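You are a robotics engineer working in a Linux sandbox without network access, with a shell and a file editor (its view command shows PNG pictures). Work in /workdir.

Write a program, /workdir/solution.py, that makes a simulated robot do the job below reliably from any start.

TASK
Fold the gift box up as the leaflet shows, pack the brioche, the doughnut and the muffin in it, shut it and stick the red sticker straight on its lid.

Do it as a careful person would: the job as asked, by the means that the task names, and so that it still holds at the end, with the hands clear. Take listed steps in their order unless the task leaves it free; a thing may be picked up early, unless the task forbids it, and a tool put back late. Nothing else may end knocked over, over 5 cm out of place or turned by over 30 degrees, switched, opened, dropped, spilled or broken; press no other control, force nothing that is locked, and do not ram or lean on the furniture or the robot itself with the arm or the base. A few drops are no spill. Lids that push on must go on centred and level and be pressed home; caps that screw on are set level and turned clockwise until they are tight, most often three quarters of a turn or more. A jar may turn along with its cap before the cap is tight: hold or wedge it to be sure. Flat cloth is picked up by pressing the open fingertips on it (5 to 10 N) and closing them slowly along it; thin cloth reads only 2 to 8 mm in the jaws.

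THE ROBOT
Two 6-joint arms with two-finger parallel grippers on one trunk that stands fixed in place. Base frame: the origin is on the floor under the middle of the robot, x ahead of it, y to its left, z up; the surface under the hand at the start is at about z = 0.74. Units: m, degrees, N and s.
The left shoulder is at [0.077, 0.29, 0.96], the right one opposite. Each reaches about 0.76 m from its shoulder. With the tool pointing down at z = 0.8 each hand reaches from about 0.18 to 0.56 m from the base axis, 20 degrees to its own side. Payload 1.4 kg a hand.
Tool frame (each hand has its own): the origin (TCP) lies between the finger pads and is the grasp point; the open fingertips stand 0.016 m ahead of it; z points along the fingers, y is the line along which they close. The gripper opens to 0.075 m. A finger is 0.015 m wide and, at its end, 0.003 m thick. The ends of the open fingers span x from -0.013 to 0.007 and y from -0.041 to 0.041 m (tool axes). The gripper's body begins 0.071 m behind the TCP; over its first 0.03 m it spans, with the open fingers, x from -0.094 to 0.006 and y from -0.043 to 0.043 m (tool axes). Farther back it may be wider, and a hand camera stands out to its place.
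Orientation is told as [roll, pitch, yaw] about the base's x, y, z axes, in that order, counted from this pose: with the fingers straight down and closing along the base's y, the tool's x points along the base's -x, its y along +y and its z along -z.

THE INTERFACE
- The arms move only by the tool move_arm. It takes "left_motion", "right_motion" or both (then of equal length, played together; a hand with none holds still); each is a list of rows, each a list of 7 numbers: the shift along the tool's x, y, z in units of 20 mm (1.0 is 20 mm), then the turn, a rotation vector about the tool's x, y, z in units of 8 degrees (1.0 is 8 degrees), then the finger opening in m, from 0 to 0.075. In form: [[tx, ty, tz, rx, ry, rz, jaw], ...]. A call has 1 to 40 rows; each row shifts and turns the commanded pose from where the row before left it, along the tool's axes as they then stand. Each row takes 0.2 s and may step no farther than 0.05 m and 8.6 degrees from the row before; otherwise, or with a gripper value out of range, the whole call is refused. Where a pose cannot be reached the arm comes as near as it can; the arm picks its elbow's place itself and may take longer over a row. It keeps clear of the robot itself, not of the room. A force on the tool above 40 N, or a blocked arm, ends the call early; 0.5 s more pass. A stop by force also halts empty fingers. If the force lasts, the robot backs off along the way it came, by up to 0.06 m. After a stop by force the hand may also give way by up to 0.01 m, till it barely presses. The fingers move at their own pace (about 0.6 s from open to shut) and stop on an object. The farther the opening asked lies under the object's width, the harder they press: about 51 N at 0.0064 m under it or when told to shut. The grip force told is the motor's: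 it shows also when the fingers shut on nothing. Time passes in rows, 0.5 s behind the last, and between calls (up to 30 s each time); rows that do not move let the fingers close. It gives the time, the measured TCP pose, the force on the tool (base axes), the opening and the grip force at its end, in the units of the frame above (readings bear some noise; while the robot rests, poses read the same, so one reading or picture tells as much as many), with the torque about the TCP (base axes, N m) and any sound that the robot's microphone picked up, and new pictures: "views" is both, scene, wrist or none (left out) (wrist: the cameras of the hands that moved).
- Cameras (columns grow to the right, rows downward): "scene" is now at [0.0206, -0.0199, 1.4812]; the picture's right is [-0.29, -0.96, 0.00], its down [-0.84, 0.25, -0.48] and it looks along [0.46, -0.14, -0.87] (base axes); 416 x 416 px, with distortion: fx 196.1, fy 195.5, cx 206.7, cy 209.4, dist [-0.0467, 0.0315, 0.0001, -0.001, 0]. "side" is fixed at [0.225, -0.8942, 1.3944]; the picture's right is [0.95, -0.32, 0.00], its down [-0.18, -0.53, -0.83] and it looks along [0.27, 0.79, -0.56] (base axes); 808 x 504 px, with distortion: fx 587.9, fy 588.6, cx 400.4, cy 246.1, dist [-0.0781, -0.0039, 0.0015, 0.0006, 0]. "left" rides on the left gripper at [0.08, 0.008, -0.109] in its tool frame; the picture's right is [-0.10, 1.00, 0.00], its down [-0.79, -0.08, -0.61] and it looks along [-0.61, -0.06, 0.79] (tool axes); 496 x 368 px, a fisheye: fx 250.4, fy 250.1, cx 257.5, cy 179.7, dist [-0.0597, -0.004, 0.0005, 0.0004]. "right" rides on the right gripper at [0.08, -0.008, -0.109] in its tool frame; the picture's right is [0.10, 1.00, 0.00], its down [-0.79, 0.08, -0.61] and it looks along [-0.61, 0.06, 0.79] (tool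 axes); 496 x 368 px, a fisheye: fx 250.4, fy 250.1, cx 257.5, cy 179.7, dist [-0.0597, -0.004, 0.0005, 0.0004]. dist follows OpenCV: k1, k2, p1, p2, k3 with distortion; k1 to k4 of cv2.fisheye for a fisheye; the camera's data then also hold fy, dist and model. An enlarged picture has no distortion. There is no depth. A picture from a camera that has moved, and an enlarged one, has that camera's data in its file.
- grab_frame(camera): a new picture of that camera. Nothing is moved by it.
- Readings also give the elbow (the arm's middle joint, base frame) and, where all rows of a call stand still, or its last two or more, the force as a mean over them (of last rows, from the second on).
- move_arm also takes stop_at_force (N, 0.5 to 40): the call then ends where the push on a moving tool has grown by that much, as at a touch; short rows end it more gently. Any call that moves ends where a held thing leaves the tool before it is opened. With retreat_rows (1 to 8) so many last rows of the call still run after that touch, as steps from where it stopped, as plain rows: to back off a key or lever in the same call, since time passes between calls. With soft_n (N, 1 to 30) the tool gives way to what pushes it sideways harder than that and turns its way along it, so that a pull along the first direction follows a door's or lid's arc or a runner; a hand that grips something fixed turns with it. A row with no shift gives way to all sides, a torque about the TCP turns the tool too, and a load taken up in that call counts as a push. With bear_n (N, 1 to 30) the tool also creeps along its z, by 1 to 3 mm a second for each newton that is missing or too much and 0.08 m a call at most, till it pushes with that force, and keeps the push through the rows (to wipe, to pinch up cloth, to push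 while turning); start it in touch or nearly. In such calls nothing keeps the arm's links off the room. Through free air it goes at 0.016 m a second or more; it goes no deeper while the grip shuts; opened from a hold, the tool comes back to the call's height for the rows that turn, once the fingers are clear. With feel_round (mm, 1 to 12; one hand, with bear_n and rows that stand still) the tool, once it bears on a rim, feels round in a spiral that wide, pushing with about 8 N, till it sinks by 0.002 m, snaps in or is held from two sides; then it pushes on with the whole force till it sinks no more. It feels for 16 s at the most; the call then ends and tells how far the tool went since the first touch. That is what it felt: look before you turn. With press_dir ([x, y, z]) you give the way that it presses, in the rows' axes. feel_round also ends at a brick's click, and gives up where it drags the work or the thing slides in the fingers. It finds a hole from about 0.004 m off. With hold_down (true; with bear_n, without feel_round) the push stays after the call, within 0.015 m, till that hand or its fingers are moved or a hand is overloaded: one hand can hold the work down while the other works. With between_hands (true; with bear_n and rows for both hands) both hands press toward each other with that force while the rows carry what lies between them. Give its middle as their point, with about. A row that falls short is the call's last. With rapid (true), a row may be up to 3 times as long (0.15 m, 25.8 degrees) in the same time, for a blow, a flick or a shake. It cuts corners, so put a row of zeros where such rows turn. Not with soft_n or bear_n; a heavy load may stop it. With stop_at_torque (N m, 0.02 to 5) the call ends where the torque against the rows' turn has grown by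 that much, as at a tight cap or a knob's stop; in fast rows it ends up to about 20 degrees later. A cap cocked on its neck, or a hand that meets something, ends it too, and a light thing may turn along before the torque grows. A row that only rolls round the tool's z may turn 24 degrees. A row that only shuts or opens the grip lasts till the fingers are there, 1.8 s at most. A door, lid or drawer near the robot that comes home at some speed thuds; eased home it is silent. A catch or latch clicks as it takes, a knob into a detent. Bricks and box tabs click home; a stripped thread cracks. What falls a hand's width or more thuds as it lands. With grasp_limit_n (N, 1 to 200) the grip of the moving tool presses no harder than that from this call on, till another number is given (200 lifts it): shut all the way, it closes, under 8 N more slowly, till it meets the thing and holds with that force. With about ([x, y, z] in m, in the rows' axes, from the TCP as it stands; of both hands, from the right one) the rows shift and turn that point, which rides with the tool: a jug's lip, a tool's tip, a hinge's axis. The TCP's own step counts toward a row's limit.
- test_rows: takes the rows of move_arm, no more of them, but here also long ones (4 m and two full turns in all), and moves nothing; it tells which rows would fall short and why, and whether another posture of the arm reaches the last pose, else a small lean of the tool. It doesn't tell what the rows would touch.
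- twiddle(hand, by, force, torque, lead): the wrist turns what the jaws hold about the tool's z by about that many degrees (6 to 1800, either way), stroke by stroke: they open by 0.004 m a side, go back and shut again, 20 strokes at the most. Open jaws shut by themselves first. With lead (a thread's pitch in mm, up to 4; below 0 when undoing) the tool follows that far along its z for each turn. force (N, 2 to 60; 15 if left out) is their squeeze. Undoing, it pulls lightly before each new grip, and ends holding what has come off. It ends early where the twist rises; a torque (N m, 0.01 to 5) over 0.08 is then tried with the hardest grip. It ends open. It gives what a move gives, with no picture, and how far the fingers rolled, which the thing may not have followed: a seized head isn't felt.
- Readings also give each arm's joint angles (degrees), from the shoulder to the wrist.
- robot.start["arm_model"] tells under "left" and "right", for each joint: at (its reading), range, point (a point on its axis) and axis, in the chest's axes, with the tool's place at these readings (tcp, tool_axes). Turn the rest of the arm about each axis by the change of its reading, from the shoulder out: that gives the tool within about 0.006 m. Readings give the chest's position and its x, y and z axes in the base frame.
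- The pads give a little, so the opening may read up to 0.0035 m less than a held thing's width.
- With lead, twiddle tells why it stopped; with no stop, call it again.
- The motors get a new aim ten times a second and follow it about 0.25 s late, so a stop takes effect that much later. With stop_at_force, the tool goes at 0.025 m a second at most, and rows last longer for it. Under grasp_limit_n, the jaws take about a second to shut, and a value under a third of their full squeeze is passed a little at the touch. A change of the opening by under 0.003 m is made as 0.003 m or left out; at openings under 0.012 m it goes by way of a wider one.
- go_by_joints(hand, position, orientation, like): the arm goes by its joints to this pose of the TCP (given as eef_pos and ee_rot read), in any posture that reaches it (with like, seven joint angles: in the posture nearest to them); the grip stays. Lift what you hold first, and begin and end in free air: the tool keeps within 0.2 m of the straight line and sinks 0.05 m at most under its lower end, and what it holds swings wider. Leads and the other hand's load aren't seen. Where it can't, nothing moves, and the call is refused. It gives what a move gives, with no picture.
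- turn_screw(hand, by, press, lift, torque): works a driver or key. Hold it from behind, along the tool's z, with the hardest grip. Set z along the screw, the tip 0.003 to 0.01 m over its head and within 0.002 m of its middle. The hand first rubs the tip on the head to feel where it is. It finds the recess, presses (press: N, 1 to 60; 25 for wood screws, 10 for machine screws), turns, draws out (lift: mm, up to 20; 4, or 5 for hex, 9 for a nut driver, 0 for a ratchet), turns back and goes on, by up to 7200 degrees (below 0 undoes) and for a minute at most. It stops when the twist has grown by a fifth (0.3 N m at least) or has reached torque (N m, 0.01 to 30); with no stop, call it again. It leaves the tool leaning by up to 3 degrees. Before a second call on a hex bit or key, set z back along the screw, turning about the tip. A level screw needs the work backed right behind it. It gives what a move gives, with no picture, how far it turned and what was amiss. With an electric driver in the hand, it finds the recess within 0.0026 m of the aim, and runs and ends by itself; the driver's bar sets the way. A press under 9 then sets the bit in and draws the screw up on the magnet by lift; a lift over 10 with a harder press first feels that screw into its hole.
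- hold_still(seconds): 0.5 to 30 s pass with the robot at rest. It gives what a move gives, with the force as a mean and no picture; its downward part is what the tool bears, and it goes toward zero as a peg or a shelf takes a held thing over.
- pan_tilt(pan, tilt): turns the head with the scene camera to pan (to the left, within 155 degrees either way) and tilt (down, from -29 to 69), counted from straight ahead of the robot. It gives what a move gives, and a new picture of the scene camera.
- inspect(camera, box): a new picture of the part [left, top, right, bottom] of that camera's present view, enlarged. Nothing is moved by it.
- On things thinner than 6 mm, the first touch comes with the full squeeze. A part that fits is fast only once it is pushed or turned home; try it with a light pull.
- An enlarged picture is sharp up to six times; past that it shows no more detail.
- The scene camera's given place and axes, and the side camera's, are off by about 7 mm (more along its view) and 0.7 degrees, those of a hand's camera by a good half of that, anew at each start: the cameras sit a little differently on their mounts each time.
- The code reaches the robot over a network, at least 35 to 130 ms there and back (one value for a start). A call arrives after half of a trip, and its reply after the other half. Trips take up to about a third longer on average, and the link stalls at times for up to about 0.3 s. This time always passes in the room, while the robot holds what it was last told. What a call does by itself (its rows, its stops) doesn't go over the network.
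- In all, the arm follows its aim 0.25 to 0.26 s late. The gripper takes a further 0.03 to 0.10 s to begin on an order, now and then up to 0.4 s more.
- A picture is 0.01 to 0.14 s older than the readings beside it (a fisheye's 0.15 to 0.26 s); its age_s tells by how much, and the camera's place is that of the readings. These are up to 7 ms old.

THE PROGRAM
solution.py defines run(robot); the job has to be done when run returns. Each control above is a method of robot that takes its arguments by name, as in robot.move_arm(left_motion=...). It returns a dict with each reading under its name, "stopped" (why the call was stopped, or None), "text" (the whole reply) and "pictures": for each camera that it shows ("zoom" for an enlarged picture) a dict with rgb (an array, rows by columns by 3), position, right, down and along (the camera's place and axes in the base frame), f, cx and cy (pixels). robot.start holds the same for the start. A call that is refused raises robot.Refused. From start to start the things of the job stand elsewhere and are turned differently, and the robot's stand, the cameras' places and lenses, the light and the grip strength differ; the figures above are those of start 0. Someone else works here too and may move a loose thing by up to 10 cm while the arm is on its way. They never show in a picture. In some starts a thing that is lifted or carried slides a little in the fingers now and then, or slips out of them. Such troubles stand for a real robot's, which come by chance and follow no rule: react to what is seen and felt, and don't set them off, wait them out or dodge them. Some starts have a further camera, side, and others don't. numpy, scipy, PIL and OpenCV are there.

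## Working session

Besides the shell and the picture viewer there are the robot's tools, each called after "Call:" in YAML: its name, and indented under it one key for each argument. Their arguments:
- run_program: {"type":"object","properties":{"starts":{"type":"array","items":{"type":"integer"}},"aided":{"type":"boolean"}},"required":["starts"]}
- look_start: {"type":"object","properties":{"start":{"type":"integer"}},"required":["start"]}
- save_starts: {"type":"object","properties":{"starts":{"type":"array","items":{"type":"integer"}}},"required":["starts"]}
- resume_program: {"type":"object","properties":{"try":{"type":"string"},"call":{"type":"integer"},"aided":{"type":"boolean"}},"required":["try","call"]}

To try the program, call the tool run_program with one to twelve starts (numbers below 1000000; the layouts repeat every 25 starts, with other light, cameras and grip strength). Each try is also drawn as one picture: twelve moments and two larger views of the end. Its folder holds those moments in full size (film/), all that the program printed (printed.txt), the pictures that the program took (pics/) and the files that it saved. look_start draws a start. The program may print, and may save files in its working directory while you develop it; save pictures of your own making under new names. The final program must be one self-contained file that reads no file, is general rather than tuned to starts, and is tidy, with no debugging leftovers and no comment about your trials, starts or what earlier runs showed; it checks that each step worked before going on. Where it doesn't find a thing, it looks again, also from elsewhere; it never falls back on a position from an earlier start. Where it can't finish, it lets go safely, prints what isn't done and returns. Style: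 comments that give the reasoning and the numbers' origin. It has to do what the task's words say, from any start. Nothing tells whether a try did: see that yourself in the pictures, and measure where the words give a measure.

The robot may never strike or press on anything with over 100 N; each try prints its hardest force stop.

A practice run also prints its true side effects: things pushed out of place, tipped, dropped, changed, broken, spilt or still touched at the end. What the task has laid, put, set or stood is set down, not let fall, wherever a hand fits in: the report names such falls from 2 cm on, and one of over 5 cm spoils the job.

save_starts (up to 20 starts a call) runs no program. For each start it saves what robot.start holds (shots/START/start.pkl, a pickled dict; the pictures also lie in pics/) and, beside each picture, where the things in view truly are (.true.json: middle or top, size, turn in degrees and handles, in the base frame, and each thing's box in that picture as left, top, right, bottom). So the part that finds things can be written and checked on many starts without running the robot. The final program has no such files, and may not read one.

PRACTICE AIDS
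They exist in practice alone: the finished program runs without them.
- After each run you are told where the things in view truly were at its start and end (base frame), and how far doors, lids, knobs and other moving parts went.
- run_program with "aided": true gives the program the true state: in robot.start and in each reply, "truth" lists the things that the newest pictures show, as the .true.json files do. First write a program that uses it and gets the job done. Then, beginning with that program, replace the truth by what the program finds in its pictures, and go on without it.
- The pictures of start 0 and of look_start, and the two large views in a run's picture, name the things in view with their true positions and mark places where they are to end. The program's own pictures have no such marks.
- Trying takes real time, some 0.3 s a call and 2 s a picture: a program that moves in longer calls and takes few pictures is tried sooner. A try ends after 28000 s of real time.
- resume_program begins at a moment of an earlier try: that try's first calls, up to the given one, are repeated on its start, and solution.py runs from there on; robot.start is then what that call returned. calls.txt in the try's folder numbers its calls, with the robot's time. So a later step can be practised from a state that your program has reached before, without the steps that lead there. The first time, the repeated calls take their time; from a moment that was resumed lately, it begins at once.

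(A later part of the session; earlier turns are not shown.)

```bash
cd /workdir && cat src/a_geometry.py
```

```text
import re
from contextlib import suppress
from itertools import product

import cv2
import numpy as np
from scipy.optimize import least_squares
from scipy.spatial import cKDTree
from scipy.spatial.transform import Rotation

TABLE = 0.74
# The plate under the robot's shoulders, which the robot keeps its hands off.
PLATE_FRONT, PLATE_BOTTOM, PLATE_TOP = 0.167, 0.78, 0.862
U, V, W = np.eye(3)


class Trouble(Exception):
    """A step did not go as it should; the caller looks again and retries, or gives up."""


# ---------------------------------------------------------------- geometry

def vec(*values):
    return np.array(values, float)


def unit(v):
    v = np.asarray(v, float)
    return v / np.linalg.norm(v, axis=-1, keepdims=True)


def sin(degrees):
    return np.sin(np.radians(degrees))


def cos(degrees):
    return np.cos(np.radians(degrees))


def turn(rotvec):
    return Rotation.from_rotvec(rotvec).as_matrix()


def rotvec(R):
    return Rotation.from_matrix(R).as_rotvec()


def rot(axis, degrees):
    return turn(unit(axis) * np.radians(degrees))


def heading(R):
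    return np.degrees(np.arctan2(R[1, 0], R[0, 0]))


def wrap(degrees):
    return (degrees + 180) % 360 - 180


def tool(body, jaws):
    """Tool axes for a hand whose body lies in one direction and whose jaws close along another."""
    z = -unit(body)
    y = unit(jaws - z * np.dot(jaws, z))
    return np.stack([np.cross(y, z), y, z], 1)


# ---------------------------------------------------------------- the arms

# Lengths and ranges are those of robot.start["arm_model"]; side is +1 for left, -1 for right.
UPPER_ARM, FOREARM, WRIST, ELBOW_KINK = 0.264, 0.2522, 0.074, 13.76
TCP_FROM_WRIST = vec(0.044, 0, 0.1663)
# The elbow counts as at its end 10 degrees before the arm is straight.
JOINT_RANGE = np.array([[-148, 173], [-88, 118], [24, 175], [-88, 88], [2, 178], [-118, 118]])
# N m per radian: the torque that is read, over the lag of each joint behind its command.
JOINT_STIFFNESS = vec(80, 80, 80, 10, 10, 10)


def joints(side, p, R):
    """Joint angles for TCP poses. Where they are too far away, the elbow lacks a degree for each mm."""
    x, y, z = R[..., 0], R[..., 1], R[..., 2]
    at = p - R @ TCP_FROM_WRIST - vec(0.06, 0.3 * side, 0.96)
    swing = np.arctan2(at[..., 1], at[..., 0])
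    c, s = np.cos(swing), np.sin(swing)
    dip = np.arctan2(-z[..., 2], z[..., 0] * c + z[..., 1] * s)
    out = np.hypot(at[..., 0], at[..., 1]) - 0.02 - WRIST * np.cos(dip)
    up = at[..., 2] + WRIST * np.sin(dip)
    d = np.clip(np.hypot(out, up), 0.02, UPPER_ARM + FOREARM - 1e-9)
    lift = np.arccos((UPPER_ARM**2 + d**2 - FOREARM**2) / (2 * UPPER_ARM * d))
    bend = np.arccos((d**2 - UPPER_ARM**2 - FOREARM**2) / (2 * UPPER_ARM * FOREARM))
    sideways = np.arcsin(np.clip(z[..., 1] * c - z[..., 0] * s, -1, 1))
    shoulder = np.arctan2(out, up) - lift
    elbow = bend + np.radians(ELBOW_KINK - 1000 * (np.hypot(out, up) - d))
    axis = np.stack([np.sin(dip) * c, np.sin(dip) * s, np.cos(dip)], -1)
    roll = np.arctan2(np.sum(axis * y, -1), -np.sum(axis * x, -1))
    return np.degrees(np.stack([-side * swing, shoulder, elbow, dip - shoulder - elbow + np.pi / 2,
                                np.pi / 2 + side * sideways, -side * roll], -1))


def forward(side, q):
    """TCP positions, tool axes, and the places of elbow and wrist joints, for joint angles."""
    q1, q2, q3, q4, q5, q6 = np.moveaxis(np.asarray(q, float)[..., None], -2, 0)
    out = cos(q1) * U - side * sin(q1) * V
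    across = np.cross(W, out)
    elbow = vec(0.06, 0.3 * side, 0.96) + (0.02 + UPPER_ARM * sin(q2)) * out + UPPER_ARM * cos(q2) * W
    slope, dip = q2 + q3 - ELBOW_KINK, q2 + q3 + q4 - 90
    knuckle = elbow + FOREARM * (sin(slope) * out + cos(slope) * W)
    ahead = cos(dip) * out - sin(dip) * W
    wrist = knuckle + WRIST * ahead
    z = sin(q5) * ahead - side * cos(q5) * across
    back = -sin(dip) * out - cos(dip) * W
    x = cos(q6) * back - side * sin(q6) * np.cross(z, back)
    R = np.stack([x, np.cross(z, x), z], -1)
    return wrist + R @ TCP_FROM_WRIST, R, (elbow, knuckle, wrist, back)


def jacobian(side, q):
    """Shift and turn of the TCP for a radian of each joint."""
    p, R, _ = forward(side, q[..., None, :] + np.vstack([np.zeros(6), np.degrees(1e-5) * np.eye(6)]))
    spin = np.cross(R[..., :1, :, :], R[..., 1:, :, :], axis=-2).sum(-1) / 2
    return np.swapaxes(np.concatenate([p[..., 1:, :] - p[..., :1, :], spin], -1), -1, -2) / 1e-5


def wind_up(side, q, wrench):
    """How many degrees the command has to lead the soft joints for the hand to exert a wrench."""
    return np.degrees(np.einsum("...ij,...i->...j", jacobian(side, q), wrench) / JOINT_STIFFNESS)


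def joint_margin(q):
    return np.minimum(q - JOINT_RANGE[:, 0], JOINT_RANGE[:, 1] - q).min(-1)


def within_range(side, q, p, R):
    """The posture q, or where the joints do not go so far, one that keeps the place and gives up some of the turn."""
    def miss(trial):
        place, axes, _ = forward(side, trial)
        return np.r_[(place - p) * 1000, rotvec(axes @ R.T) * 20]

    low, high = JOINT_RANGE[:, 0] + [1, 1, -4, 1, 1, 1], JOINT_RANGE[:, 1] - 1
    inside = np.clip(q, low, high)
    return q if (inside == q).all() else least_squares(miss, inside, bounds=(low - 0.01, high + 0.01), max_nfev=15).x


def hand_balls(jaw):
    """Balls (x, y, z, radius in the tool's axes) that cover fingers, body, motor and camera."""
    finger = [(1, 2, 11, 5), (-3, 3, 0, 8), (-8, 4, -16, 12), (-8, 6, -40, 14), (-34, 6, -36, 14),
              (-58, 8, -48, 14), (-82, 8, -56, 14), (-8, 8, -62, 14)]
    balls = [(x, k * (jaw * 500 + y), z, r) for x, y, z, r in finger for k in (-1, 1)]
    balls += [(x, y, -86, 19) for x in (-10, -44, -78) for y in (-27, 0, 27)]
    balls += [(-44, 0, z, 34) for z in (-115, -140, -166)]
    balls += [(20, 0, -124, 14), (50, 0, -123, 12), (90, 0, -120, 22)]
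    return np.array(balls) / 1000


def arm_balls(side, q, jaw):
    """Centres and radii of balls that cover the hand and the arm from the elbow on."""
    p, R, (elbow, knuckle, wrist, back) = forward(side, q)
    hand = hand_balls(jaw)
    centres = p[..., None, :] + np.einsum("...ij,nj->...ni", R, hand[:, :3])
    # The fifth joint's motor stands 95 mm out from the wrist.
    links = [wrist - 0.032 * back, wrist - 0.066 * back, knuckle + (wrist - knuckle) / 2]
    links += [knuckle + (elbow - knuckle) * k for k in np.linspace(0, 1, 6)]
    return np.concatenate([centres, np.stack(links, -2)], -2), np.r_[hand[:, 3], 0.036, 0.036, [0.04] * 7]


def off_plate(side, q, jaw):
    """The gap between the arm and the robot's plate, and the way from the plate across that gap."""
    centres, radii = arm_balls(side, q, jaw)
    way = centres - np.clip(centres, (-1, -0.435, PLATE_BOTTOM), (PLATE_FRONT, 0.435, PLATE_TOP))
    # The robot refuses to come nearer than 5 mm.
    gap = np.linalg.norm(way, axis=-1) - radii - 0.005
    return gap.min(-1), np.take_along_axis(way, gap.argmin(-1)[..., None, None], -2)[..., 0, :]


# ---------------------------------------------------------------- the blank

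def blank_panels():
    """Each panel's parent, hinge and outline, in mm on the flat blank: u runs from the middle of
    the base towards the lid, v to the left. The outlines were measured in enlarged pictures.
    Base and back wall both turn about the back crease, as either may be the one on the table."""
    def whole(half):
        return half + [(u, -v) for u, v in half[::-1]]

    panels = {
        "base": (None, (0, 52), whole([(-52, 115.7), (52, 115.7)])),
        "front": ("base", (0, -52), whole([(-52, 113.9), (-108.2, 113.9), (-108.2, 10.8),
                                           (-102.8, 9.5), (-99, 5.6), (-97.3, 0.5)])),
        "back": (None, (0, 52), whole([(52, 113.9), (107.8, 113.9)])),
        "lid": ("back", (0, 107.8), whole([(107.8, 108), (209.3, 108)])),
        "tuck": ("lid", (0, 209.3), whole([(209.3, 103.6), (239.2, 103.6), (245.8, 102.1),
                                           (253.3, 97.5), (258.4, 89.8), (260.2, 81)]))}
    ear = [(54.5, 113.5), (54.5, 158.7), (58, 162), (91, 162), (105, 137), (106.5, 113.5)]
    wing = [(110.3, 107.7), (111.3, 116.3), (114.5, 123.3), (120, 131), (130.5, 141),
            (140.2, 148.2), (153.5, 155.8), (187.8, 155.8), (205.3, 107.7)]
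    for side, s in SIDE_NAME.items():
        for name, parent, hinge, outline in (
                ("front_ear", "front", 113.5, [(-u, v) for u, v in ear]),
                ("back_ear", "back", 113.5, ear),
                ("outer", "base", 115.7, [(-53, 115.7), (-53, 171.8), (53, 171.8), (53, 115.7)]),
                ("top", "outer" + s, 171.8, [(-50, 171.8), (-49.8, 176.4), (49.8, 176.4), (50, 171.8)]),
                ("inner", "top" + s, 176.4, [(-49.8, 176.4), (-47, 231.8), (47, 231.8), (49.8, 176.4)]),
                ("wing", "lid", 107.7, wing)):
            panels[name + s] = (parent, (1, side * hinge), [(u, side * v) for u, v in outline])
    return panels


SIDE_NAME = {1: "_left", -1: "_right"}
PANELS = blank_panels()
HINGES = list(PANELS)


def panel_mask(outline):
    """The panel on a grid of half millimetres, 275 mm each way from the middle of the base."""
    mask = np.zeros((1100, 1100), np.uint8)
    cv2.fillPoly(mask, [np.round((np.array(outline)[:, ::-1] + 275) * 2).astype(np.int32)], 1)
    return mask.astype(bool)


MASKS = {name: panel_mask(outline) for name, (_, _, outline) in PANELS.items()}
SURFACE = {name: (np.argwhere(mask[::12, ::12, None]) * 6 - vec(275, 275, 0)) / 1000
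           for name, mask in MASKS.items()}


def panel_frames(angles):
    """For each panel, the turn and shift that take it from the flat blank to the folded box."""
    frames = {}
    for name in HINGES:
        parent, (axis, at), _ = PANELS[name]
        angle = angles.get(name, 0) * np.sign(at)
        R = np.eye(3)
        R[axis, axis] = R[2, 2] = cos(angle)
        R[2, axis], R[axis, 2] = sin(angle), -sin(angle)
        pivot = np.eye(3)[axis] * at / 1000
        parent_R, parent_t = frames.get(parent, (np.eye(3), 0.00075 * W))
        frames[name] = (parent_R @ R, parent_t + parent_R @ (pivot - R @ pivot))
    return frames


class Box:
    """Where the box stands (R, p) and how far each hinge is folded."""

    def __init__(self, R, p, angles=()):
        self.R, self.p = R, p
        self.angles = {**dict.fromkeys(HINGES, 0.0), **dict(angles)}

    def world(self, mm):
        return self.p + np.asarray(mm) @ self.R.T / 1000

    def local(self, p):
        return (p - self.p) @ self.R * 1000

    def on(self, panel, u, v, lift=0, **angles):
        """Where a point of the flat blank is now, in mm in the box's axes."""
        R, t = panel_frames({**self.angles, **angles})[panel]
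        return R @ vec(u, v, lift) + t * 1000

    def surface(self):
        frames = panel_frames(self.angles)
        points = np.vstack([SURFACE[name] @ R.T + t for name, (R, t) in frames.items()])
        return self.world(points * 1000)
```

```bash
cd /workdir && cat src/c_hand.py src/c_station.py
```

```text
# ---------------------------------------------------------------- moving a hand

class Aim:
    """A true pose of the TCP, the opening, and the force and torque that the hand is to exert."""

    def __init__(self, p, R, jaw, wrench=np.zeros(6)):
        self.p, self.R, self.jaw, self.wrench = p, R, jaw, wrench

    def moved(self, shift):
        return Aim(self.p + shift, self.R, self.jaw)

    def backed(self, distance):
        return self.moved(-distance * self.R[:, 2])

    def pushing(self, force):
        return Aim(self.p, self.R, self.jaw, np.r_[force, 0, 0, 0])

    def carried(self, box, moved_box):
        """The same hold on a box that has moved."""
        R = moved_box.R @ box.R.T
        return Aim(moved_box.p + R @ (self.p - box.p), R @ self.R, self.jaw)

    def opened(self, jaw):
        return Aim(self.p, self.R, jaw, self.wrench)


def fingertip(jaw, finger):
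    """The end of the +y or -y finger's inner face (0: midway), in the tool's axes."""
    return vec(0.001, finger * jaw / 2, 0.016)


def aim(box, tip, R, jaw, finger=0, push=(0, 0, 0), at=None):
    """The aim that puts a fingertip at tip and pushes there (or at another point). Places and the
    opening are in mm, the push in N, all in the box's axes."""
    R, force = box.R @ R, box.R @ np.asarray(push, float)
    p = box.world(tip) - R @ fingertip(jaw / 1000, finger)
    lever = box.world(tip if at is None else at) - p
    return Aim(p, R, jaw / 1000, np.r_[force, np.cross(lever, force)])


def between(p0, R0, p1, R1, step, degrees):
    """Evenly spaced poses from the first (left out) to the second."""
    swing = rotvec(R0.T @ R1)
    count = int(max(np.linalg.norm(p1 - p0) / step, np.degrees(np.linalg.norm(swing)) / degrees)) + 1
    return [(p0 + (p1 - p0) * k, R0 @ turn(swing * k)) for k in np.arange(1, count + 1) / count]


class Hand:
    """One arm. It makes up for the soft joints and for the gap between reading and truth."""

    def __init__(self, job, side):
        self.job, self.side = job, side
        self.name = SIDE_NAME[side][1:]
        self.command = self.reading()
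        self.jaw = float(np.clip(self.width(), 0, 0.075))
        self.limit = 200
        self.lag = np.zeros(6)
        # What the camera has shown of the reading's error: six joint offsets, then a shift and turn.
        self.error = np.zeros(12)
        self.doubt = np.diag(np.r_[[0.02] * 3, [0.03] * 3, [0.01] * 3, [0.012] * 3]**2)
        self.mount, self.calibrated, self.holding = (np.eye(3), np.zeros(3)), False, False
        self.goal = Aim(*self.pose(), self.jaw)

    def value(self, key):
        return self.job.state[f"{self.name}_{key}"]

    def reading(self):
        R = Rotation.from_euler("xyz", self.value("ee_rot"), degrees=True).as_matrix()
        return vec(*self.value("eef_pos")), R @ np.diag([-1, 1, -1])

    def q(self):
        return np.delete(self.value("joint angles"), 2)

    def width(self):
        return self.value("gripper_width")

    def force(self):
        return vec(*self.value("contact_force"))

    def error_map(self, q):
        return np.hstack([jacobian(self.side, q), np.eye(6)])

    def pose(self):
        p, R = self.reading()
        twist = self.error_map(self.q()) @ self.error
        return p + twist[:3], turn(twist[3:]) @ R

    def tip(self, finger=0):
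        """Where a fingertip is, in mm in the box's axes."""
        p, R = self.pose()
        return self.job.box.local(p + R @ fingertip(self.width(), finger))

    def readings(self, p, R):
        """The joint readings at which the tool is truly at these poses."""
        twist = jacobian(self.side, joints(self.side, p, R)) @ self.error[:6] + self.error[6:]
        return joints(self.side, p - twist[..., :3], turn(-twist[..., 3:]) @ R)

    def joints_for(self, p, R):
        q = self.readings(p, R)
        if joint_margin(q) < -18:
            raise Trouble(f"the {self.name} hand cannot reach")
        twist = self.error_map(q) @ self.error
        return within_range(self.side, q, p - twist[:3], turn(-twist[3:]) @ R)

    def ease(self, p, R, jaw, room, wrench=None):
        """The margin, in degrees, with which the hand takes poses. A millimetre of room counts as a
        degree, and the joints' ends count as 4 degrees farther, as so much of a turn is not missed."""
        q = joints(self.side, p, R)
        margin = joint_margin(q)
        near = margin > -15
        if near.any():
            read = self.readings(p[near], R[near])
            gap = np.minimum(room.clearance(self.side, q[near], jaw), off_plate(self.side, read, jaw)[0])
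            if wrench is not None:
                # A command that would meet the plate is refused, even if the hand never gets there.
                gap = np.minimum(gap, off_plate(self.side, read + wind_up(self.side, read, wrench[near]), jaw)[0] + 0.008)
            margin[near] = np.minimum(joint_margin(read) + 4, gap * 1000)
        return margin

    def ease_of(self, goals, room):
        p, R = np.array([goal.p for goal in goals]), np.array([goal.R for goal in goals])
        return self.ease(p, R, max(goal.jaw for goal in goals), room)

    def allowed(self, q):
        """The pose for a posture, held back from the joints' ends and from the plate."""
        q = np.clip(q, JOINT_RANGE[:, 0] + [1, 1, -6, 1, 1, 1], JOINT_RANGE[:, 1] - 1)
        p, R, _ = forward(self.side, q)
        gap, way = off_plate(self.side, q, max(self.jaw, self.width()))
        return p + np.clip(0.001 - gap, 0, 0.015) * unit(way + 1e-9 * U), R

    def rows_to(self, goal, step, degrees):
        """The rows from the present command to a goal, in a straight line as far as the joints allow."""
        q, poses = self.joints_for(goal.p, goal.R), [self.command]
        for pose in between(*self.command, *self.allowed(q + wind_up(self.side, q, goal.wrench) + self.lag), step, degrees):
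            poses += between(*poses[-1], *self.allowed(joints(self.side, *pose)), 0.049, 8.5)
        openings = np.linspace(self.jaw, goal.jaw, len(poses))[1:]
        self.command, self.jaw, self.goal = poses[-1], goal.jaw, goal
        return [[*(p1 - p) @ R / 0.02, *np.degrees(rotvec(R.T @ R1)) / 8, opening]
                for (p, R), (p1, R1), opening in zip(poses, poses[1:], openings)]

    def move(self, *goals, **manner):
        self.job.move({self: goals}, **manner)

    def restart(self):
        """After a call that ended early, the next rows count from where the hand is."""
        self.command, self.lag = self.reading(), np.zeros(6)
        self.goal = Aim(*self.pose(), self.jaw)

    def grip(self, jaw, limit=200):
        """Moves the fingers alone and waits for them; the opening is in mm."""
        goal, self.limit, self.jaw = self.goal.opened(jaw / 1000), limit, jaw / 1000
        if self.job.send({self: [[0] * 6 + [self.jaw]]}) is not None:
            self.move(goal)
        self.goal = goal
        return self.width() * 1000

    def catch_up(self, held=(), most=1.5):
        """Adds to the coming commands what friction or a load keeps the joints from doing, up to
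        so many degrees. What lies along a held direction is left alone. Returns the miss."""
        p = self.pose()[0]
        miss = self.goal.p - p
        for direction in held:
            miss = miss - direction * (direction @ miss)
        self.lag = np.clip(self.lag + self.joints_for(p + miss, self.goal.R) - self.q(), -most, most)
        return np.linalg.norm(miss)

    def settle(self, held=(), most=1.5, tolerance=0.0015, rounds=3):
        for _ in range(rounds):
            if self.catch_up(held, most) < tolerance:
                break
            self.move(self.goal)

    def travel(self, goal):
        """Goes by the joints to a goal in free air, by a detour where something is in the way."""
        self.lag = np.zeros(6)
        start, end = joints(self.side, *self.pose()), joints(self.side, goal.p, goal.R)
        if joint_margin(end) < -18:
            raise Trouble(f"the {self.name} hand cannot reach")
        room, jaw = self.job.room(self), max(self.jaw, goal.jaw)

        def path(*stops):
            legs = []
            for a, b in zip(stops, stops[1:]):
                legs.append(np.linspace(a, b, int(np.abs(b - a).max() / 4) + 2)[1:])
            return np.vstack(legs)

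        def risk(q):
            # Whatever is nearer than 25 mm counts, the more the nearer.
            gap = np.minimum(room.clearance(self.side, q, jaw, TABLE), off_plate(self.side, q, jaw)[0])
            return np.sum(np.maximum(0.025 - gap, 0)**2) * 1e4

        def via(q, shift):
            p, R, _ = forward(self.side, q)
            return joints(self.side, p + shift, R)

        best = path(start, end)
        cost = risk(best) + 0.05 * len(best)
        if risk(best) > 0.3:
            shifts = [vec(x, self.side * y, z) for x in (0, -0.07) for y in (0, 0.08) for z in (0, 0.05, 0.11)]
            starts, ends = [[v for v in (via(q, s) for s in shifts) if joint_margin(v) > -5] for q in (start, end)]
            for a in starts:
                for b in ends:
                    detour = path(start, a, b, end)
                    if 0.05 * len(detour) < cost and (total := risk(detour) + 0.05 * len(detour)) < cost:
                        best, cost = detour, total
        # Rows are thinned out to the longest that the robot takes, with some reserve.
        goals, last = [], self.pose()
        for p, R in zip(*forward(self.side, best)[:2]):
            if np.linalg.norm(p - last[0]) > 0.025 or np.linalg.norm(rotvec(last[1].T @ R)) > 0.07:
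                goals.append(Aim(p, R, goal.jaw))
                last = p, R
        self.move(*goals, goal, step=0.048, degrees=8.4)


class Room:
    """What a hand must keep clear of: points on things, and the balls of the other arm."""

    def __init__(self, points, balls=None):
        self.tree, self.balls = cKDTree(points), balls

    def clearance(self, side, q, jaw, floor=0):
        centres, radii = arm_balls(side, q, jaw)
        gap = np.minimum(self.tree.query(centres, distance_upper_bound=0.08)[0], centres[..., 2] - floor)
        if self.balls is not None:
            others, sizes = self.balls
            apart = np.linalg.norm(centres[..., None, :] - others, axis=-1) - sizes
            gap = np.minimum(gap, apart.min(-1))
        return (gap - radii).min(-1)


# ---------------------------------------------------------------- where on the table to work

ORIGIN = Box(np.eye(3), vec(0, 0, TABLE))


def footprint(shape):
    """Some points of a box that stands at the origin, in m from there."""
    Rs, ts = placed_frames(shape)
    edges = np.einsum("nij,nj->ni", Rs[OWNER], EDGE_AT) + ts[OWNER]
    return np.vstack([edges[::5], shape.surface()[::23]]) - ORIGIN.p


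def find_station(box, shape, aims, hands, things, edge):
    """The place for the box, not far from where it is, at which the hands reach all the aims with
    ease, its shape is clear of things, and the table is under it. Shape and aims are those for a
    box at the origin. Returns the place and its cost."""
    x, y, angle = np.mgrid[0.27:0.53:0.012, -0.2:0.201:0.02, -75:76:7.5].reshape(3, -1)
    R = np.concatenate([turn(np.outer(np.radians(angle), W)), box.R[None]])
    p = np.vstack([np.c_[x, y, x * 0 + TABLE], box.p])
    # While the front wall lies flat, a fingertip stands on the table before it.
    front = -0.12 if max(abs(shape.angles[name]) for name in ("front", "back", "base")) < 20 else -0.06
    corners = p[:, None] + np.einsum("nij,kj->nki", R, [(u, k * v, 0) for u, v in ((-0.06, 0.1), (front, 0.04)) for k in (1, -1)])
    overhang = np.maximum(edge - corners[..., 0].min(1), 0)
    margin, room = np.where(overhang < 0.05, 18.0, -99), Room(things)
    for side, goal in aims:
        good = margin > -8
        wrench = np.hstack([R[good] @ goal.wrench[:3], R[good] @ goal.wrench[3:]]) if goal.wrench.any() else None
        ease = hands[side].ease(p[good] + R[good] @ (goal.p - ORIGIN.p), R[good] @ goal.R, goal.jaw, room, wrench)
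        margin[good] = np.minimum(margin[good], ease)
    R, p, margin, overhang = (a[margin > -8] for a in (R, p, margin, overhang))
    if not len(p):
        return box, np.inf
    points = p[:, None] + np.einsum("nij,kj->nki", R, footprint(shape))
    gap = cKDTree(things[:, :2]).query(points[..., :2], distance_upper_bound=0.03)[0].min(1)
    way = np.linalg.norm(p - box.p, axis=1) + 0.15 * np.linalg.norm(rotvec(R @ box.R.T), axis=1)
    cost = (18 - margin)**2 / 20 + (np.maximum(0.03 - gap, 0) * 1000)**2 / 30 + overhang * 400 + way * 15 + 4 * (way > 1e-6)
    best = np.argmin(cost)
    return Box(R[best], p[best], box.angles), cost[best]


def same_place(a, b):
    return np.allclose(a.p, b.p) and np.allclose(a.R, b.R)


def route(box, target, shape, things):
    """Places from the box to the target. It turns about its middle, on a bow that keeps it clear of things."""
    points = footprint(shape)
    middle = points.mean(0) * (1, 1, 0)
    start = box.p + box.R @ middle, box.R
    p, R = (np.array(column) for column in zip(start, *between(*start, target.p + target.R @ middle, target.R, 0.014, 4)))
    p = p - R @ middle
    swept, bow = p[:, None] + np.einsum("nij,kj->nki", R, points), np.sin(np.linspace(0, np.pi, len(p)))[:, None]
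    tree = cKDTree(things[:, :2])

    def cost(offset):
        gap = tree.query((swept + (bow * offset)[:, None])[..., :2], distance_upper_bound=0.02)[0].min(1)
        return np.sum(np.maximum(0.02 - gap, 0)**2) * 1e4 + 30 * np.linalg.norm(offset)

    steps = np.arange(-0.06, 0.061, 0.02)
    offset = min((vec(x, y, 0) for x in steps for y in steps), key=cost)
    return [Box(axes, place, box.angles) for axes, place in zip(R, p + bow * offset)]
```

```bash
cd /workdir && cat src/c_work.py src/d_move.py
```

```text
# ---------------------------------------------------------------- the robot as a whole

class Worker:
    """Moves the hands, looks, and keeps what is known of the table."""

    def __init__(self, robot):
        self.robot, self.state = robot, robot.start
        self.hands = {side: Hand(self, side) for side in (1, -1)}
        self.clicks = self.jolts = 0
        self.head_mount = np.eye(3), np.zeros(3)
        self.wide = self.box = self.sticker = self.edge = self.left_edge = None
        self.fixed = np.zeros((0, 3))
        # The places of the pastries that stand on the table, and the v of those in the box.
        self.pastries, self.packed = {}, {}

    def call(self, name, **arguments):
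        try:
            reply = getattr(self.robot, name)(**arguments)
        except self.robot.Refused as why:
            raise Trouble(f"the robot refused {name}: {why}") from None
        if "left_eef_pos" in reply:
            self.state = reply
        self.clicks += "".join(re.findall(r"heard: (.*)", reply["text"])).count("click")
        return reply

    def wait(self, seconds):
        self.call("hold_still", seconds=seconds)

    def move(self, goals, step=0.03, degrees=7.5, grip=None):
        """Takes one hand or both through their goals, in step. grip limits the squeeze."""
        before = {hand: (hand.command, hand.jaw, hand.goal) for hand in goals}
        rows, ends = {hand: [] for hand in goals}, []
        try:
            for stage in zip(*goals.values()):
                for hand, goal in zip(goals, stage):
                    rows[hand] += hand.rows_to(goal, step, degrees)
                ends.append(max(map(len, rows.values())))
                for hand in goals:
                    rows[hand] += [[0] * 6 + [hand.jaw]] * (ends[-1] - len(rows[hand]))
        except Trouble:
            for hand in goals:
                hand.command, hand.jaw, hand.goal = before[hand]
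            raise
        for hand in goals:
            hand.limit = grip or hand.limit
        for start in range(0, ends[-1], 40):
            row = self.send({hand: rows[hand][start:start + 40] for hand in goals})
            if row is not None:
                stage = np.searchsorted(ends, start + row, "right")
                return self.move({hand: path[stage:] for hand, path in goals.items()}, step, degrees)

    def send(self, rows):
        """Plays rows. Returns the row from which they have to be played again, if any."""
        motions = {hand.name + "_motion": np.array(part).tolist() for hand, part in rows.items()}
        reply = self.call("move_arm", grasp_limit_n=max(hand.limit for hand in rows), **motions)
        why = reply["stopped"] or "".join(re.findall(r".*out of reach.*", reply["text"]))
        if not why:
            self.jolts = 0
            return None
        row = int((re.findall(r"row (\d+)", why) or [1])[0]) - 1
        for hand, part in rows.items():
            hand.jaw = part[row][6]
            hand.restart()
        # A panel that slides between the fingers, a jolt to the holding hand, or a small shortfall do no harm.
        self.jolts += 1
        short = [(float(m), float(degrees)) for m, degrees in re.findall(r"short by ([\d.]+) m and ([\d.]+) deg", why)]
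        harmless = "left the tool" in why or not any(f"{hand.name} hand" in why for hand in rows)
        harmless |= bool(short) and all(m < 0.008 and degrees < 6 for m, degrees in short)
        jolted = {hand: hand.goal for hand in self.hands.values() if hand not in rows and f"{hand.name} hand" in why}
        for hand in jolted:
            hand.restart()
        if self.jolts > 6 or not harmless:
            raise Trouble(f"an arm stopped: {why}")
        for hand, goal in jolted.items():
            hand.move(goal)
        return row

    def obstacles(self):
        ring = [(0.03 * cos(angle), 0.03 * sin(angle), z) for angle in range(0, 360, 45) for z in (-0.015, 0.015)]
        return np.vstack([self.fixed, *(place + ring for place in self.pastries.values())])

    def room(self, hand):
        other = self.hands[-hand.side]
        centres, radii = arm_balls(other.side, other.q(), other.jaw)
        points = self.obstacles() if self.box is None else np.vstack([self.box.surface(), self.obstacles()])
        # The robot refuses to bring its arms within some 15 mm of each other.
        return Room(points, (centres, radii + 0.015))

    def park(self, hand, y=0.42):
        """Takes a hand out of the other's way, and out of the head camera's."""
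        goal = Aim(vec(0.28, y * hand.side, 0.98), tool(W - 0.3 * U, V), hand.jaw)
        if np.linalg.norm(hand.goal.p - goal.p) > 0.02:
            hand.travel(goal)

    def release(self):
        """Stops pushing, lets go, and takes both hands clear."""
        for hand in self.hands.values():
            hand.lag, hand.holding = np.zeros(6), False
            with suppress(Trouble):
                hand.move(Aim(*hand.pose(), hand.jaw))
                if hand.pose()[0][2] < 0.94:
                    hand.grip(min(75, hand.width() * 1000 + 22))
                    hand.move(hand.goal.backed(0.03), step=0.01)
            with suppress(Trouble):
                hand.move(hand.goal.moved(0.03 * W), step=0.015)
        for hand in self.hands.values():
            with suppress(Trouble):
                self.park(hand)

    def balls(self):
        """Both arms as balls, to tell what they hide."""
        arms = [arm_balls(side, joints(side, *hand.pose()), hand.width()) for side, hand in self.hands.items()]
        return np.vstack([centres for centres, _ in arms]), np.hstack([radii for _, radii in arms])

    def tool_view(self, hand, crop=None):
        """A picture of the hand's camera, in the tool's axes."""
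        if crop is None:
            view = View(self.call("grab_frame", camera=hand.name)["pictures"][hand.name])
        else:
            view = View(self.call("inspect", camera=hand.name, box=[int(n) for n in crop])["pictures"]["zoom"])
        p, R = hand.reading()
        return view.move(R.T, -R.T @ p)

    def hand_view(self, hand):
        p, R = hand.pose()
        return self.tool_view(hand).move(*hand.mount).move(R, p)

    def head_view(self, centre, half):
        """An enlarged picture of the head camera, which shows so many m round a place."""
        size = np.clip(half * self.wide.focal[0] / np.linalg.norm(centre - self.wide.p), 35, 200)
        middle = np.clip(self.wide.project(centre), size, len(self.wide.rgb) - 1 - size)
        crop = [int(n) for n in (*middle - size, *middle + size)]
        return View(self.call("inspect", camera="scene", box=crop)["pictures"]["zoom"]).move(*self.head_mount)

    def calibrate(self, hand):
        """Finds from the open fingertips, dark over the bright card, how the camera sits on the hand."""
        # The corner of each fingertip that stands out in the picture, in the tool's axes.
        tips = np.array([(0.0055, k * (hand.width() / 2 + 0.0015), 0.016) for k in (-1, 1)])
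        column, row = self.tool_view(hand).project(tips.mean(0))
        view = self.tool_view(hand, (column - 100, row - 74, column + 100, row + 74))
        grey = cv2.GaussianBlur(view.rgb.max(2).astype(np.float32), (0, 0), 0.8)
        size, found = int(0.016 * view.focal[0] / 0.15), []
        for column, row in np.round(view.project(tips)).astype(int):
            left, top = max(0, column - size), max(0, row - size)
            patch = grey[top:row + int(1.5 * size), left:column + size]
            bright, dark = np.percentile(patch[:size // 3], 30), np.percentile(patch[-size // 2:], 15)
            finger = (patch < min((bright + dark) / 2, 1.5 * dark + 15)).astype(np.uint8)
            count, labels, stats, _ = cv2.connectedComponentsWithStats(finger)
            if count < 2:
                return
            rows, columns = np.nonzero(labels == 1 + np.argmax(stats[1:, 4]))
            found.append((left + columns[rows < rows.min() + size / 14].mean(), top + rows.min() - 0.5))
        rays, gap = view.rays(found), tips[1] - tips[0]
        normal = unit(np.cross(*rays))
        seen_gap = unit(gap - normal * (gap @ normal)) * np.linalg.norm(gap)
        depth = np.linalg.lstsq(np.c_[-rays[0], rays[1]], seen_gap, rcond=None)[0][0]
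        R = turn(np.cross(unit(seen_gap), unit(gap)))
        place = tips[0] - R @ (depth * rays[0])
        self.note(f"mount {hand.name} {(place - view.p) * 1000} {np.degrees(rotvec(R))}")
        if np.linalg.norm(place - view.p) < 0.018:
            hand.mount, hand.calibrated = (R, place - R @ view.p), True

    def calibrate_hands(self):
        """Calibrates each hand's camera that still needs it, if the hand reaches over the flat blank."""
        for side, hand in self.hands.items():
            goals = []
            for u, v, yaw in product((10, 50, 90), (-25, 0, 25), np.arange(-60, 31, 15) * side):
                R = rot(W, yaw) @ tool(W - 0.2 * U, V)
                # The camera looks past the fingertips at a spot that lies this far beyond them.
                goals.append(Aim(self.box.world((u, v, 90)) - rot(W, yaw) @ vec(0.07, 0, 0), R, 0.075))
            margins = hand.ease_of(goals, Room(self.obstacles()))
            if not hand.calibrated and margins.max() > 8:
                self.park(self.hands[-side])
                hand.travel(goals[np.argmax(margins)])
                self.calibrate(hand)
                self.look(hand)

    def look(self, hand, **ranges):
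        """Corrects where the hand is thought to be, and some hinges, by a picture of the box."""
        view, H = self.hand_view(hand), hand.error_map(hand.q())
        # Friction leaves the arm somewhere else after each move, and the light box is easily nudged.
        doubt = hand.doubt + np.diag(np.r_[[0] * 6, [0.004] * 3, [0.01] * 3]**2)
        before = H @ doubt @ H.T
        box, twist, after, share = match_box(view, self.box, self.balls(), hand.pose()[0], before, ranges)
        self.note_look(hand, view, box, twist, after, share, ranges)
        if share < 0.4 or np.linalg.norm(twist[:3]) > 2.5 * np.sqrt(np.trace(before[:3, :3])):
            # Either the box has been moved, which the head camera will show, or the hand is farther off than thought.
            hand.doubt = doubt
            raise Trouble(f"the {hand.name} camera does not find the box in its place")
        gain = doubt @ H.T @ np.linalg.inv(before)
        hand.error = hand.error - gain @ twist
        hand.doubt = doubt - gain @ (before - after[:6, :6]) @ gain.T
        self.box.angles.update({name: box.angles[name] for name in ranges})

    def approach(self, hand, goal, short=0.03, **ranges):
        """Travels to just short of the goal, and checks there where the hand truly is."""
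        hand.travel(goal.backed(short))
        self.look(hand, **ranges)

    def survey(self, **ranges):
        """Finds the box, and some hinges, with the head camera; with the hands out of the way, if need be."""
        for attempt in range(3):
            if attempt:
                for hand in self.hands.values():
                    if not hand.holding:
                        self.park(hand)
            surface = self.box.surface()
            centre = (surface.min(0) + surface.max(0)) / 2
            view, balls = self.head_view(centre, np.abs(surface - centre).max() + 0.05 * (attempt + 1)), self.balls()
            box = search_box(view, self.box, balls, range(-70, 71, 5), 0.18) if attempt == 2 else self.box
            doubt = np.diag(vec(0.012, 0.012, 0.001, 0.004, 0.004, 0.06)**2)
            box, _, after, share = match_box(view, box, balls, box.p, doubt, ranges)
            self.note_survey(view, box, after, share, ranges)
            if share > 0.65 and (np.sqrt(np.diag(after)[[0, 1, 5]]) < (0.0012, 0.0012, 0.008)).all():
                angles = {**self.box.angles, **{name: box.angles[name] for name in ranges}}
                # The fit may have the box a little above or below the table, along the line of sight.
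                place = view.p + (box.p - view.p) * (TABLE - view.p[2]) / (box.p[2] - view.p[2])
                self.box = Box(rot(W, heading(box.R)), place, angles)
                return
        raise Trouble("the head camera does not find the box")

    def find_blank(self):
        """The first sight of the blank. As it lies flat on the table, it also shows how the camera sits."""
        self.head_mount, balls = (np.eye(3), np.zeros(3)), self.balls()
        middle = Box(np.eye(3), vec(0.4, 0, TABLE))
        box = search_box(self.head_view(middle.p, 0.55), middle, balls, range(-180, 180, 6), 0.3)
        view = self.head_view(box.world((50, 0, 0)), 0.3)
        box, _, _, share = match_box(view, box, balls, view.p, np.diag(vec(0.02, 0.02, 0.009, 0.01, 0.01, 0.08)**2), {})
        if share < 0.6:
            raise Trouble("the head camera does not find the blank")
        R = turn(np.cross(box.R[:, 2], W))
        place = view.p + R @ (box.p - view.p)
        self.head_mount = R, view.p - R @ view.p + (TABLE - place[2]) * W
        self.box = Box(rot(W, heading(R @ box.R)), vec(*place[:2], TABLE))

    def find_pastries(self):
        for hand in self.hands.values():
            if not hand.holding:
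                self.park(hand)
        self.pastries, self.packed = {}, {}
        centre = vec(self.edge + 0.2, self.left_edge - 0.3, TABLE + 0.024)
        for half in (0.33, 0.55):
            view = self.head_view(centre, half)
            for name in PASTRIES.keys() - self.pastries.keys() - self.packed.keys():
                place, score = find_pastry(view, name, centre, half)
                u, v, _ = self.box.local(place)
                self.note_pastry(view, name, place, score)
                if score > 0.4 and self.box.angles["back"] > 60 and abs(u) < 50 and abs(v) < 110:
                    self.packed[name] = v
                elif score > 0.4:
                    self.pastries[name] = place
            if len(self.pastries) + len(self.packed) == len(PASTRIES):
                return

    def find_sticker(self):
        """The sticker lies level on its feeder, 75 mm above the table. The right arm may hide it."""
        centre = vec(0.4, -0.38, TABLE + 0.075)
        self.park(self.hands[1])
        for y in (0.42, 0.05, 0.56):
            self.park(self.hands[-1], y)
            frame = search_sticker(self.head_view(centre, 0.25), centre, 0.3)
            if frame is not None:
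                frame, share = fit_sticker(self.head_view(frame.p, 0.1), frame, self.balls(), (0.005, 0.005, 0.002), (1, 1, 4))
                if share > 0.7 and not hidden(self.wide.p, frame.world(sticker_outline()[0]), self.balls()).any():
                    self.sticker = Box(rot(W, heading(frame.R)), frame.p)
                    return
        raise Trouble("the head camera does not find the sticker")

    def get_bearings(self):
        self.wide = View(self.call("pan_tilt", pan=0, tilt=64)["pictures"]["scene"])
        for hand in self.hands.values():
            self.park(hand)
        self.find_blank()
        whole = lambda: (self.head_view(vec(0.48, -0.05, TABLE), 0.9), self.balls())
        sights = [whole()]
        self.edge, self.left_edge, leaflets = map_table(sights[0][0])
        self.fixed = leaflets
        self.find_pastries()
        if len(self.pastries) < len(PASTRIES):
            raise Trouble("the head camera does not find all the pastries")
        self.find_sticker()
        self.park(self.hands[-1], 0.05)
        sights.append(whole())
        # The feeder reaches 110 mm beyond the sticker.
        feeder = self.sticker.world(np.mgrid[-35:111:14.5, -60:61:15, -75:1:25].reshape(3, -1).T)
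        self.fixed = np.vstack([leaflets, feeder, map_clutter(sights, self.sticker, self.edge)])
        self.note_map(sights)
        self.calibrate_hands()


# ---------------------------------------------------------------- moving the pastries and the box

def leaning(side, outward, forward=0, camera=-1):
    """Tool axes with the jaws along the box's u and the camera inward (1: outward). The hand leans
    out to its side, and toward the lid, by so many degrees."""
    return rot(V, forward) @ rot(U, -side * outward) @ tool(W, camera * side * U)


def pastry_aim(place, yaw, height=0, jaw=34):
    """The hand round a pastry. It leans by 35 degrees, which keeps it clear of the open lid."""
    return Aim(vec(*place[:2], TABLE + 0.021 + height / 1000), rot(W, yaw) @ rot(V, -35) @ tool(W, V), jaw / 1000)


def hold_aim(box, side, jaw=0):
    """The upright front wall in the jaws, 30 mm deep, on the hand's own side."""
    return aim(box, box.on("front", -78, 55 * side, front=87), leaning(side, 25, -3, 1), jaw)


class Mover(Worker):
    def best_yaw(self, *places):
        """The direction from which the left hand takes a pastry best at all these places, and its margin."""
        yaws = np.arange(-120, 46, 15)
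        goals = [pastry_aim(place, yaw, height, 70) for yaw in yaws for place in places for height in (12, 65)]
        hand = self.hands[1]
        margins = np.minimum(hand.ease_of(goals, self.room(hand)), 20).reshape(len(yaws), -1).min(1)
        best = np.argmax(margins - np.abs(yaws + 15) / 20)
        return yaws[best], margins[best]

    def take(self, name, *later):
        hand, place = self.hands[1], self.pastries.pop(name)

        def spot(half):
            view = self.hand_view(hand)
            seen, score = find_pastry(view, name, vec(*place[:2], TABLE + 0.022), half)
            self.note_pastry(view, name, seen, score)
            if score < 0.4:
                raise Trouble(f"the left camera does not find the {name}")
            return seen

        for _ in range(3):
            yaw = self.best_yaw(place, *later)[0]
            hand.travel(pastry_aim(place, yaw, 60, 72))
            place, expected = spot(0.11), place
            if np.linalg.norm(place - expected) < 0.03:
                break
        hand.move(pastry_aim(place, yaw, 28, 72))
        hand.settle()
        place = spot(0.02)
        hand.move(pastry_aim(place, yaw, 28, 72), pastry_aim(place, yaw, 0, 72), step=0.012)
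        hand.settle()
        # A pastry of 50 mm pushes back with about 1 N at 34 mm, far under what dents it.
        hand.grip(34, 4)
        self.note(f"taken {name} {yaw}", hand, name)
        hand.move(pastry_aim(place, yaw, 45), step=0.012)
        return place, yaw

    def set_down(self, place, yaw, floor=0):
        hand = self.hands[1]
        hand.move(pastry_aim(place, yaw, floor + 12), step=0.02)
        hand.settle()
        hand.move(pastry_aim(place, yaw, floor), step=0.008)
        hand.settle(tolerance=0.003, rounds=1)
        self.note("put", hand, "pastry")
        hand.grip(58, 4)
        hand.move(pastry_aim(place, yaw, 70, 58), step=0.02)

    def put_aside(self, name, gap, work):
        """Takes a pastry to a spot with a wide gap, far to the left and not in line with the work."""
        place = self.pastries.pop(name)
        spots = np.mgrid[self.edge + 0.045:0.66:0.015, 0:self.left_edge - 0.042:0.008, place[2]:1].reshape(3, -1).T
        spots[:, 1] += self.left_edge - 0.042 - spots[:, 1].max()
        clear = np.minimum(gap(spots), cKDTree(self.obstacles()).query(spots)[0] - 0.025)
        cost = np.maximum(30 - 1000 * clear, 0)**2 / 100 - 25 * spots[:, 1] - 15 * np.minimum(np.abs(spots[:, 0] - work.p[0]), 0.16)
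        reach = [joint_margin(joints(1, spots + 0.04 * W, pastry_aim(place, yaw).R)) for yaw in (-90, -45, 0)]
        spots = spots[np.argsort(cost + 99 * (np.max(reach, 0) < 12))[:90:2]]
        spot = next((spot for spot in spots if self.best_yaw(place, spot)[1] > 4), spots[0])
        self.pastries[name] = place
        yaw = self.take(name, spot)[1]
        self.hands[1].move(pastry_aim(spot, yaw, 45))
        self.set_down(spot, yaw)
        self.find_pastries()

    def shape(self, **angles):
        return Box(ORIGIN.R, ORIGIN.p, {**self.box.angles, **angles})

    def station(self, shape, aims, pastries=True):
        return find_station(self.box, shape, aims, self.hands, self.obstacles() if pastries else self.fixed, self.edge)

    def best_side(self, shape, aims):
        """The side whose hand does a step best, given the step's aims for a side."""
        return min(self.hands, key=lambda side: self.station(shape, aims(side), False)[1])

    def handiest(self, goals):
        """The hand that reaches its goals best where the box stands now."""
        room = Room(self.obstacles())
        return max(self.hands.values(), key=lambda hand: hand.ease_of(goals(hand.side), room).min())

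    def make_room(self, shape, aims):
        """The best place for the box, once the pastries that are in the way have been put aside."""
        target, cost = self.station(shape, aims)
        best, least = self.station(shape, aims, False)
        if np.isinf(least):
            raise Trouble("there is no place on the table where the hands reach all that they must")
        # Moving pastries is only worth it for some 10 degrees or mm of margin.
        target = best if cost > least + 6 else target
        self.note(f"station {target.p[:2] * 1000} {heading(target.R):.0f} cost {cost:.1f} free {least:.1f}")
        swept = [place.p + footprint(shape) @ place.R.T for place in route(self.box, target, shape, self.fixed)]
        tree = cKDTree(np.vstack(swept)[:, :2])
        goals = [(side, goal.carried(ORIGIN, target)) for side, goal in aims]
        arms = [arm_balls(side, joints(side, goal.p, goal.R), goal.jaw) for side, goal in goals]
        centres, radii = np.vstack([centres for centres, _ in arms]), np.hstack([radii for _, radii in arms])

        def gap(places):
            from_hands = np.min(np.linalg.norm(places[:, None] - centres, axis=-1) - radii, 1)
            return np.minimum(tree.query(places[:, :2])[0], from_hands) - 0.028

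        for name in sorted(self.pastries, key=lambda name: -self.pastries[name][0]) * 2:
            if name in self.pastries and gap(self.pastries[name][None])[0] < 0.008:
                self.let_go(self.hands[1])
                self.put_aside(name, gap, target)
        return target

    def pinch(self, hand, limit=200):
        """Shuts the jaws on the card, which is 1.5 mm thick and reads 1.2 to 2."""
        hand.grip(0, limit)
        self.check_grip(hand)

    def check_grip(self, hand):
        if not 0.0007 < hand.width() < 0.004:
            hand.holding = False
            raise Trouble(f"the {hand.name} hand does not have the card")

    def hold(self, hand):
        """Takes the box by its front wall."""
        if hand.holding:
            return
        self.let_go(self.hands[-hand.side])
        self.park(self.hands[-hand.side])
        self.approach(hand, hold_aim(self.box, hand.side, 40), 0.045, front=(60, 100))
        hand.move(hold_aim(self.box, hand.side, 40))
        hand.settle()
        self.pinch(hand)
        hand.holding, self.box.angles["front"] = True, 87
        self.note("holding", hand)

    def let_go(self, hand):
        if hand.holding:
            hand.lag, hand.holding = np.zeros(6), False
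            hand.move(hand.goal.backed(0))
            hand.grip(40)
            hand.move(hand.goal.backed(0.045))
            self.park(hand)
            self.survey()

    def carry(self, hand, target, shape):
        """Takes the box, which the hand holds, to another place, 4 mm above the table."""
        box, held = self.box, hand.goal
        if same_place(box, target):
            return
        places = route(box, target, shape, self.obstacles())
        hand.move(*[held.carried(box, place).moved(0.004 * W) for place in places], held.carried(box, target))
        hand.settle([W])
        self.box = Box(target.R, target.p, box.angles)
        self.note(f"carried {target.p[:2] * 1000} {heading(target.R):.0f}", hand)
        self.check_grip(hand)

    def move_box(self, holder, shape, aims):
        """Sets the box where the hands reach the aims, and leaves it in the holder's grip."""
        target = self.make_room(shape, [*aims, (holder.side, hold_aim(shape, holder.side))])
        self.hold(holder)
        if not same_place(self.box, target):
            self.park(self.hands[-holder.side])
        self.carry(holder, target, shape)
```

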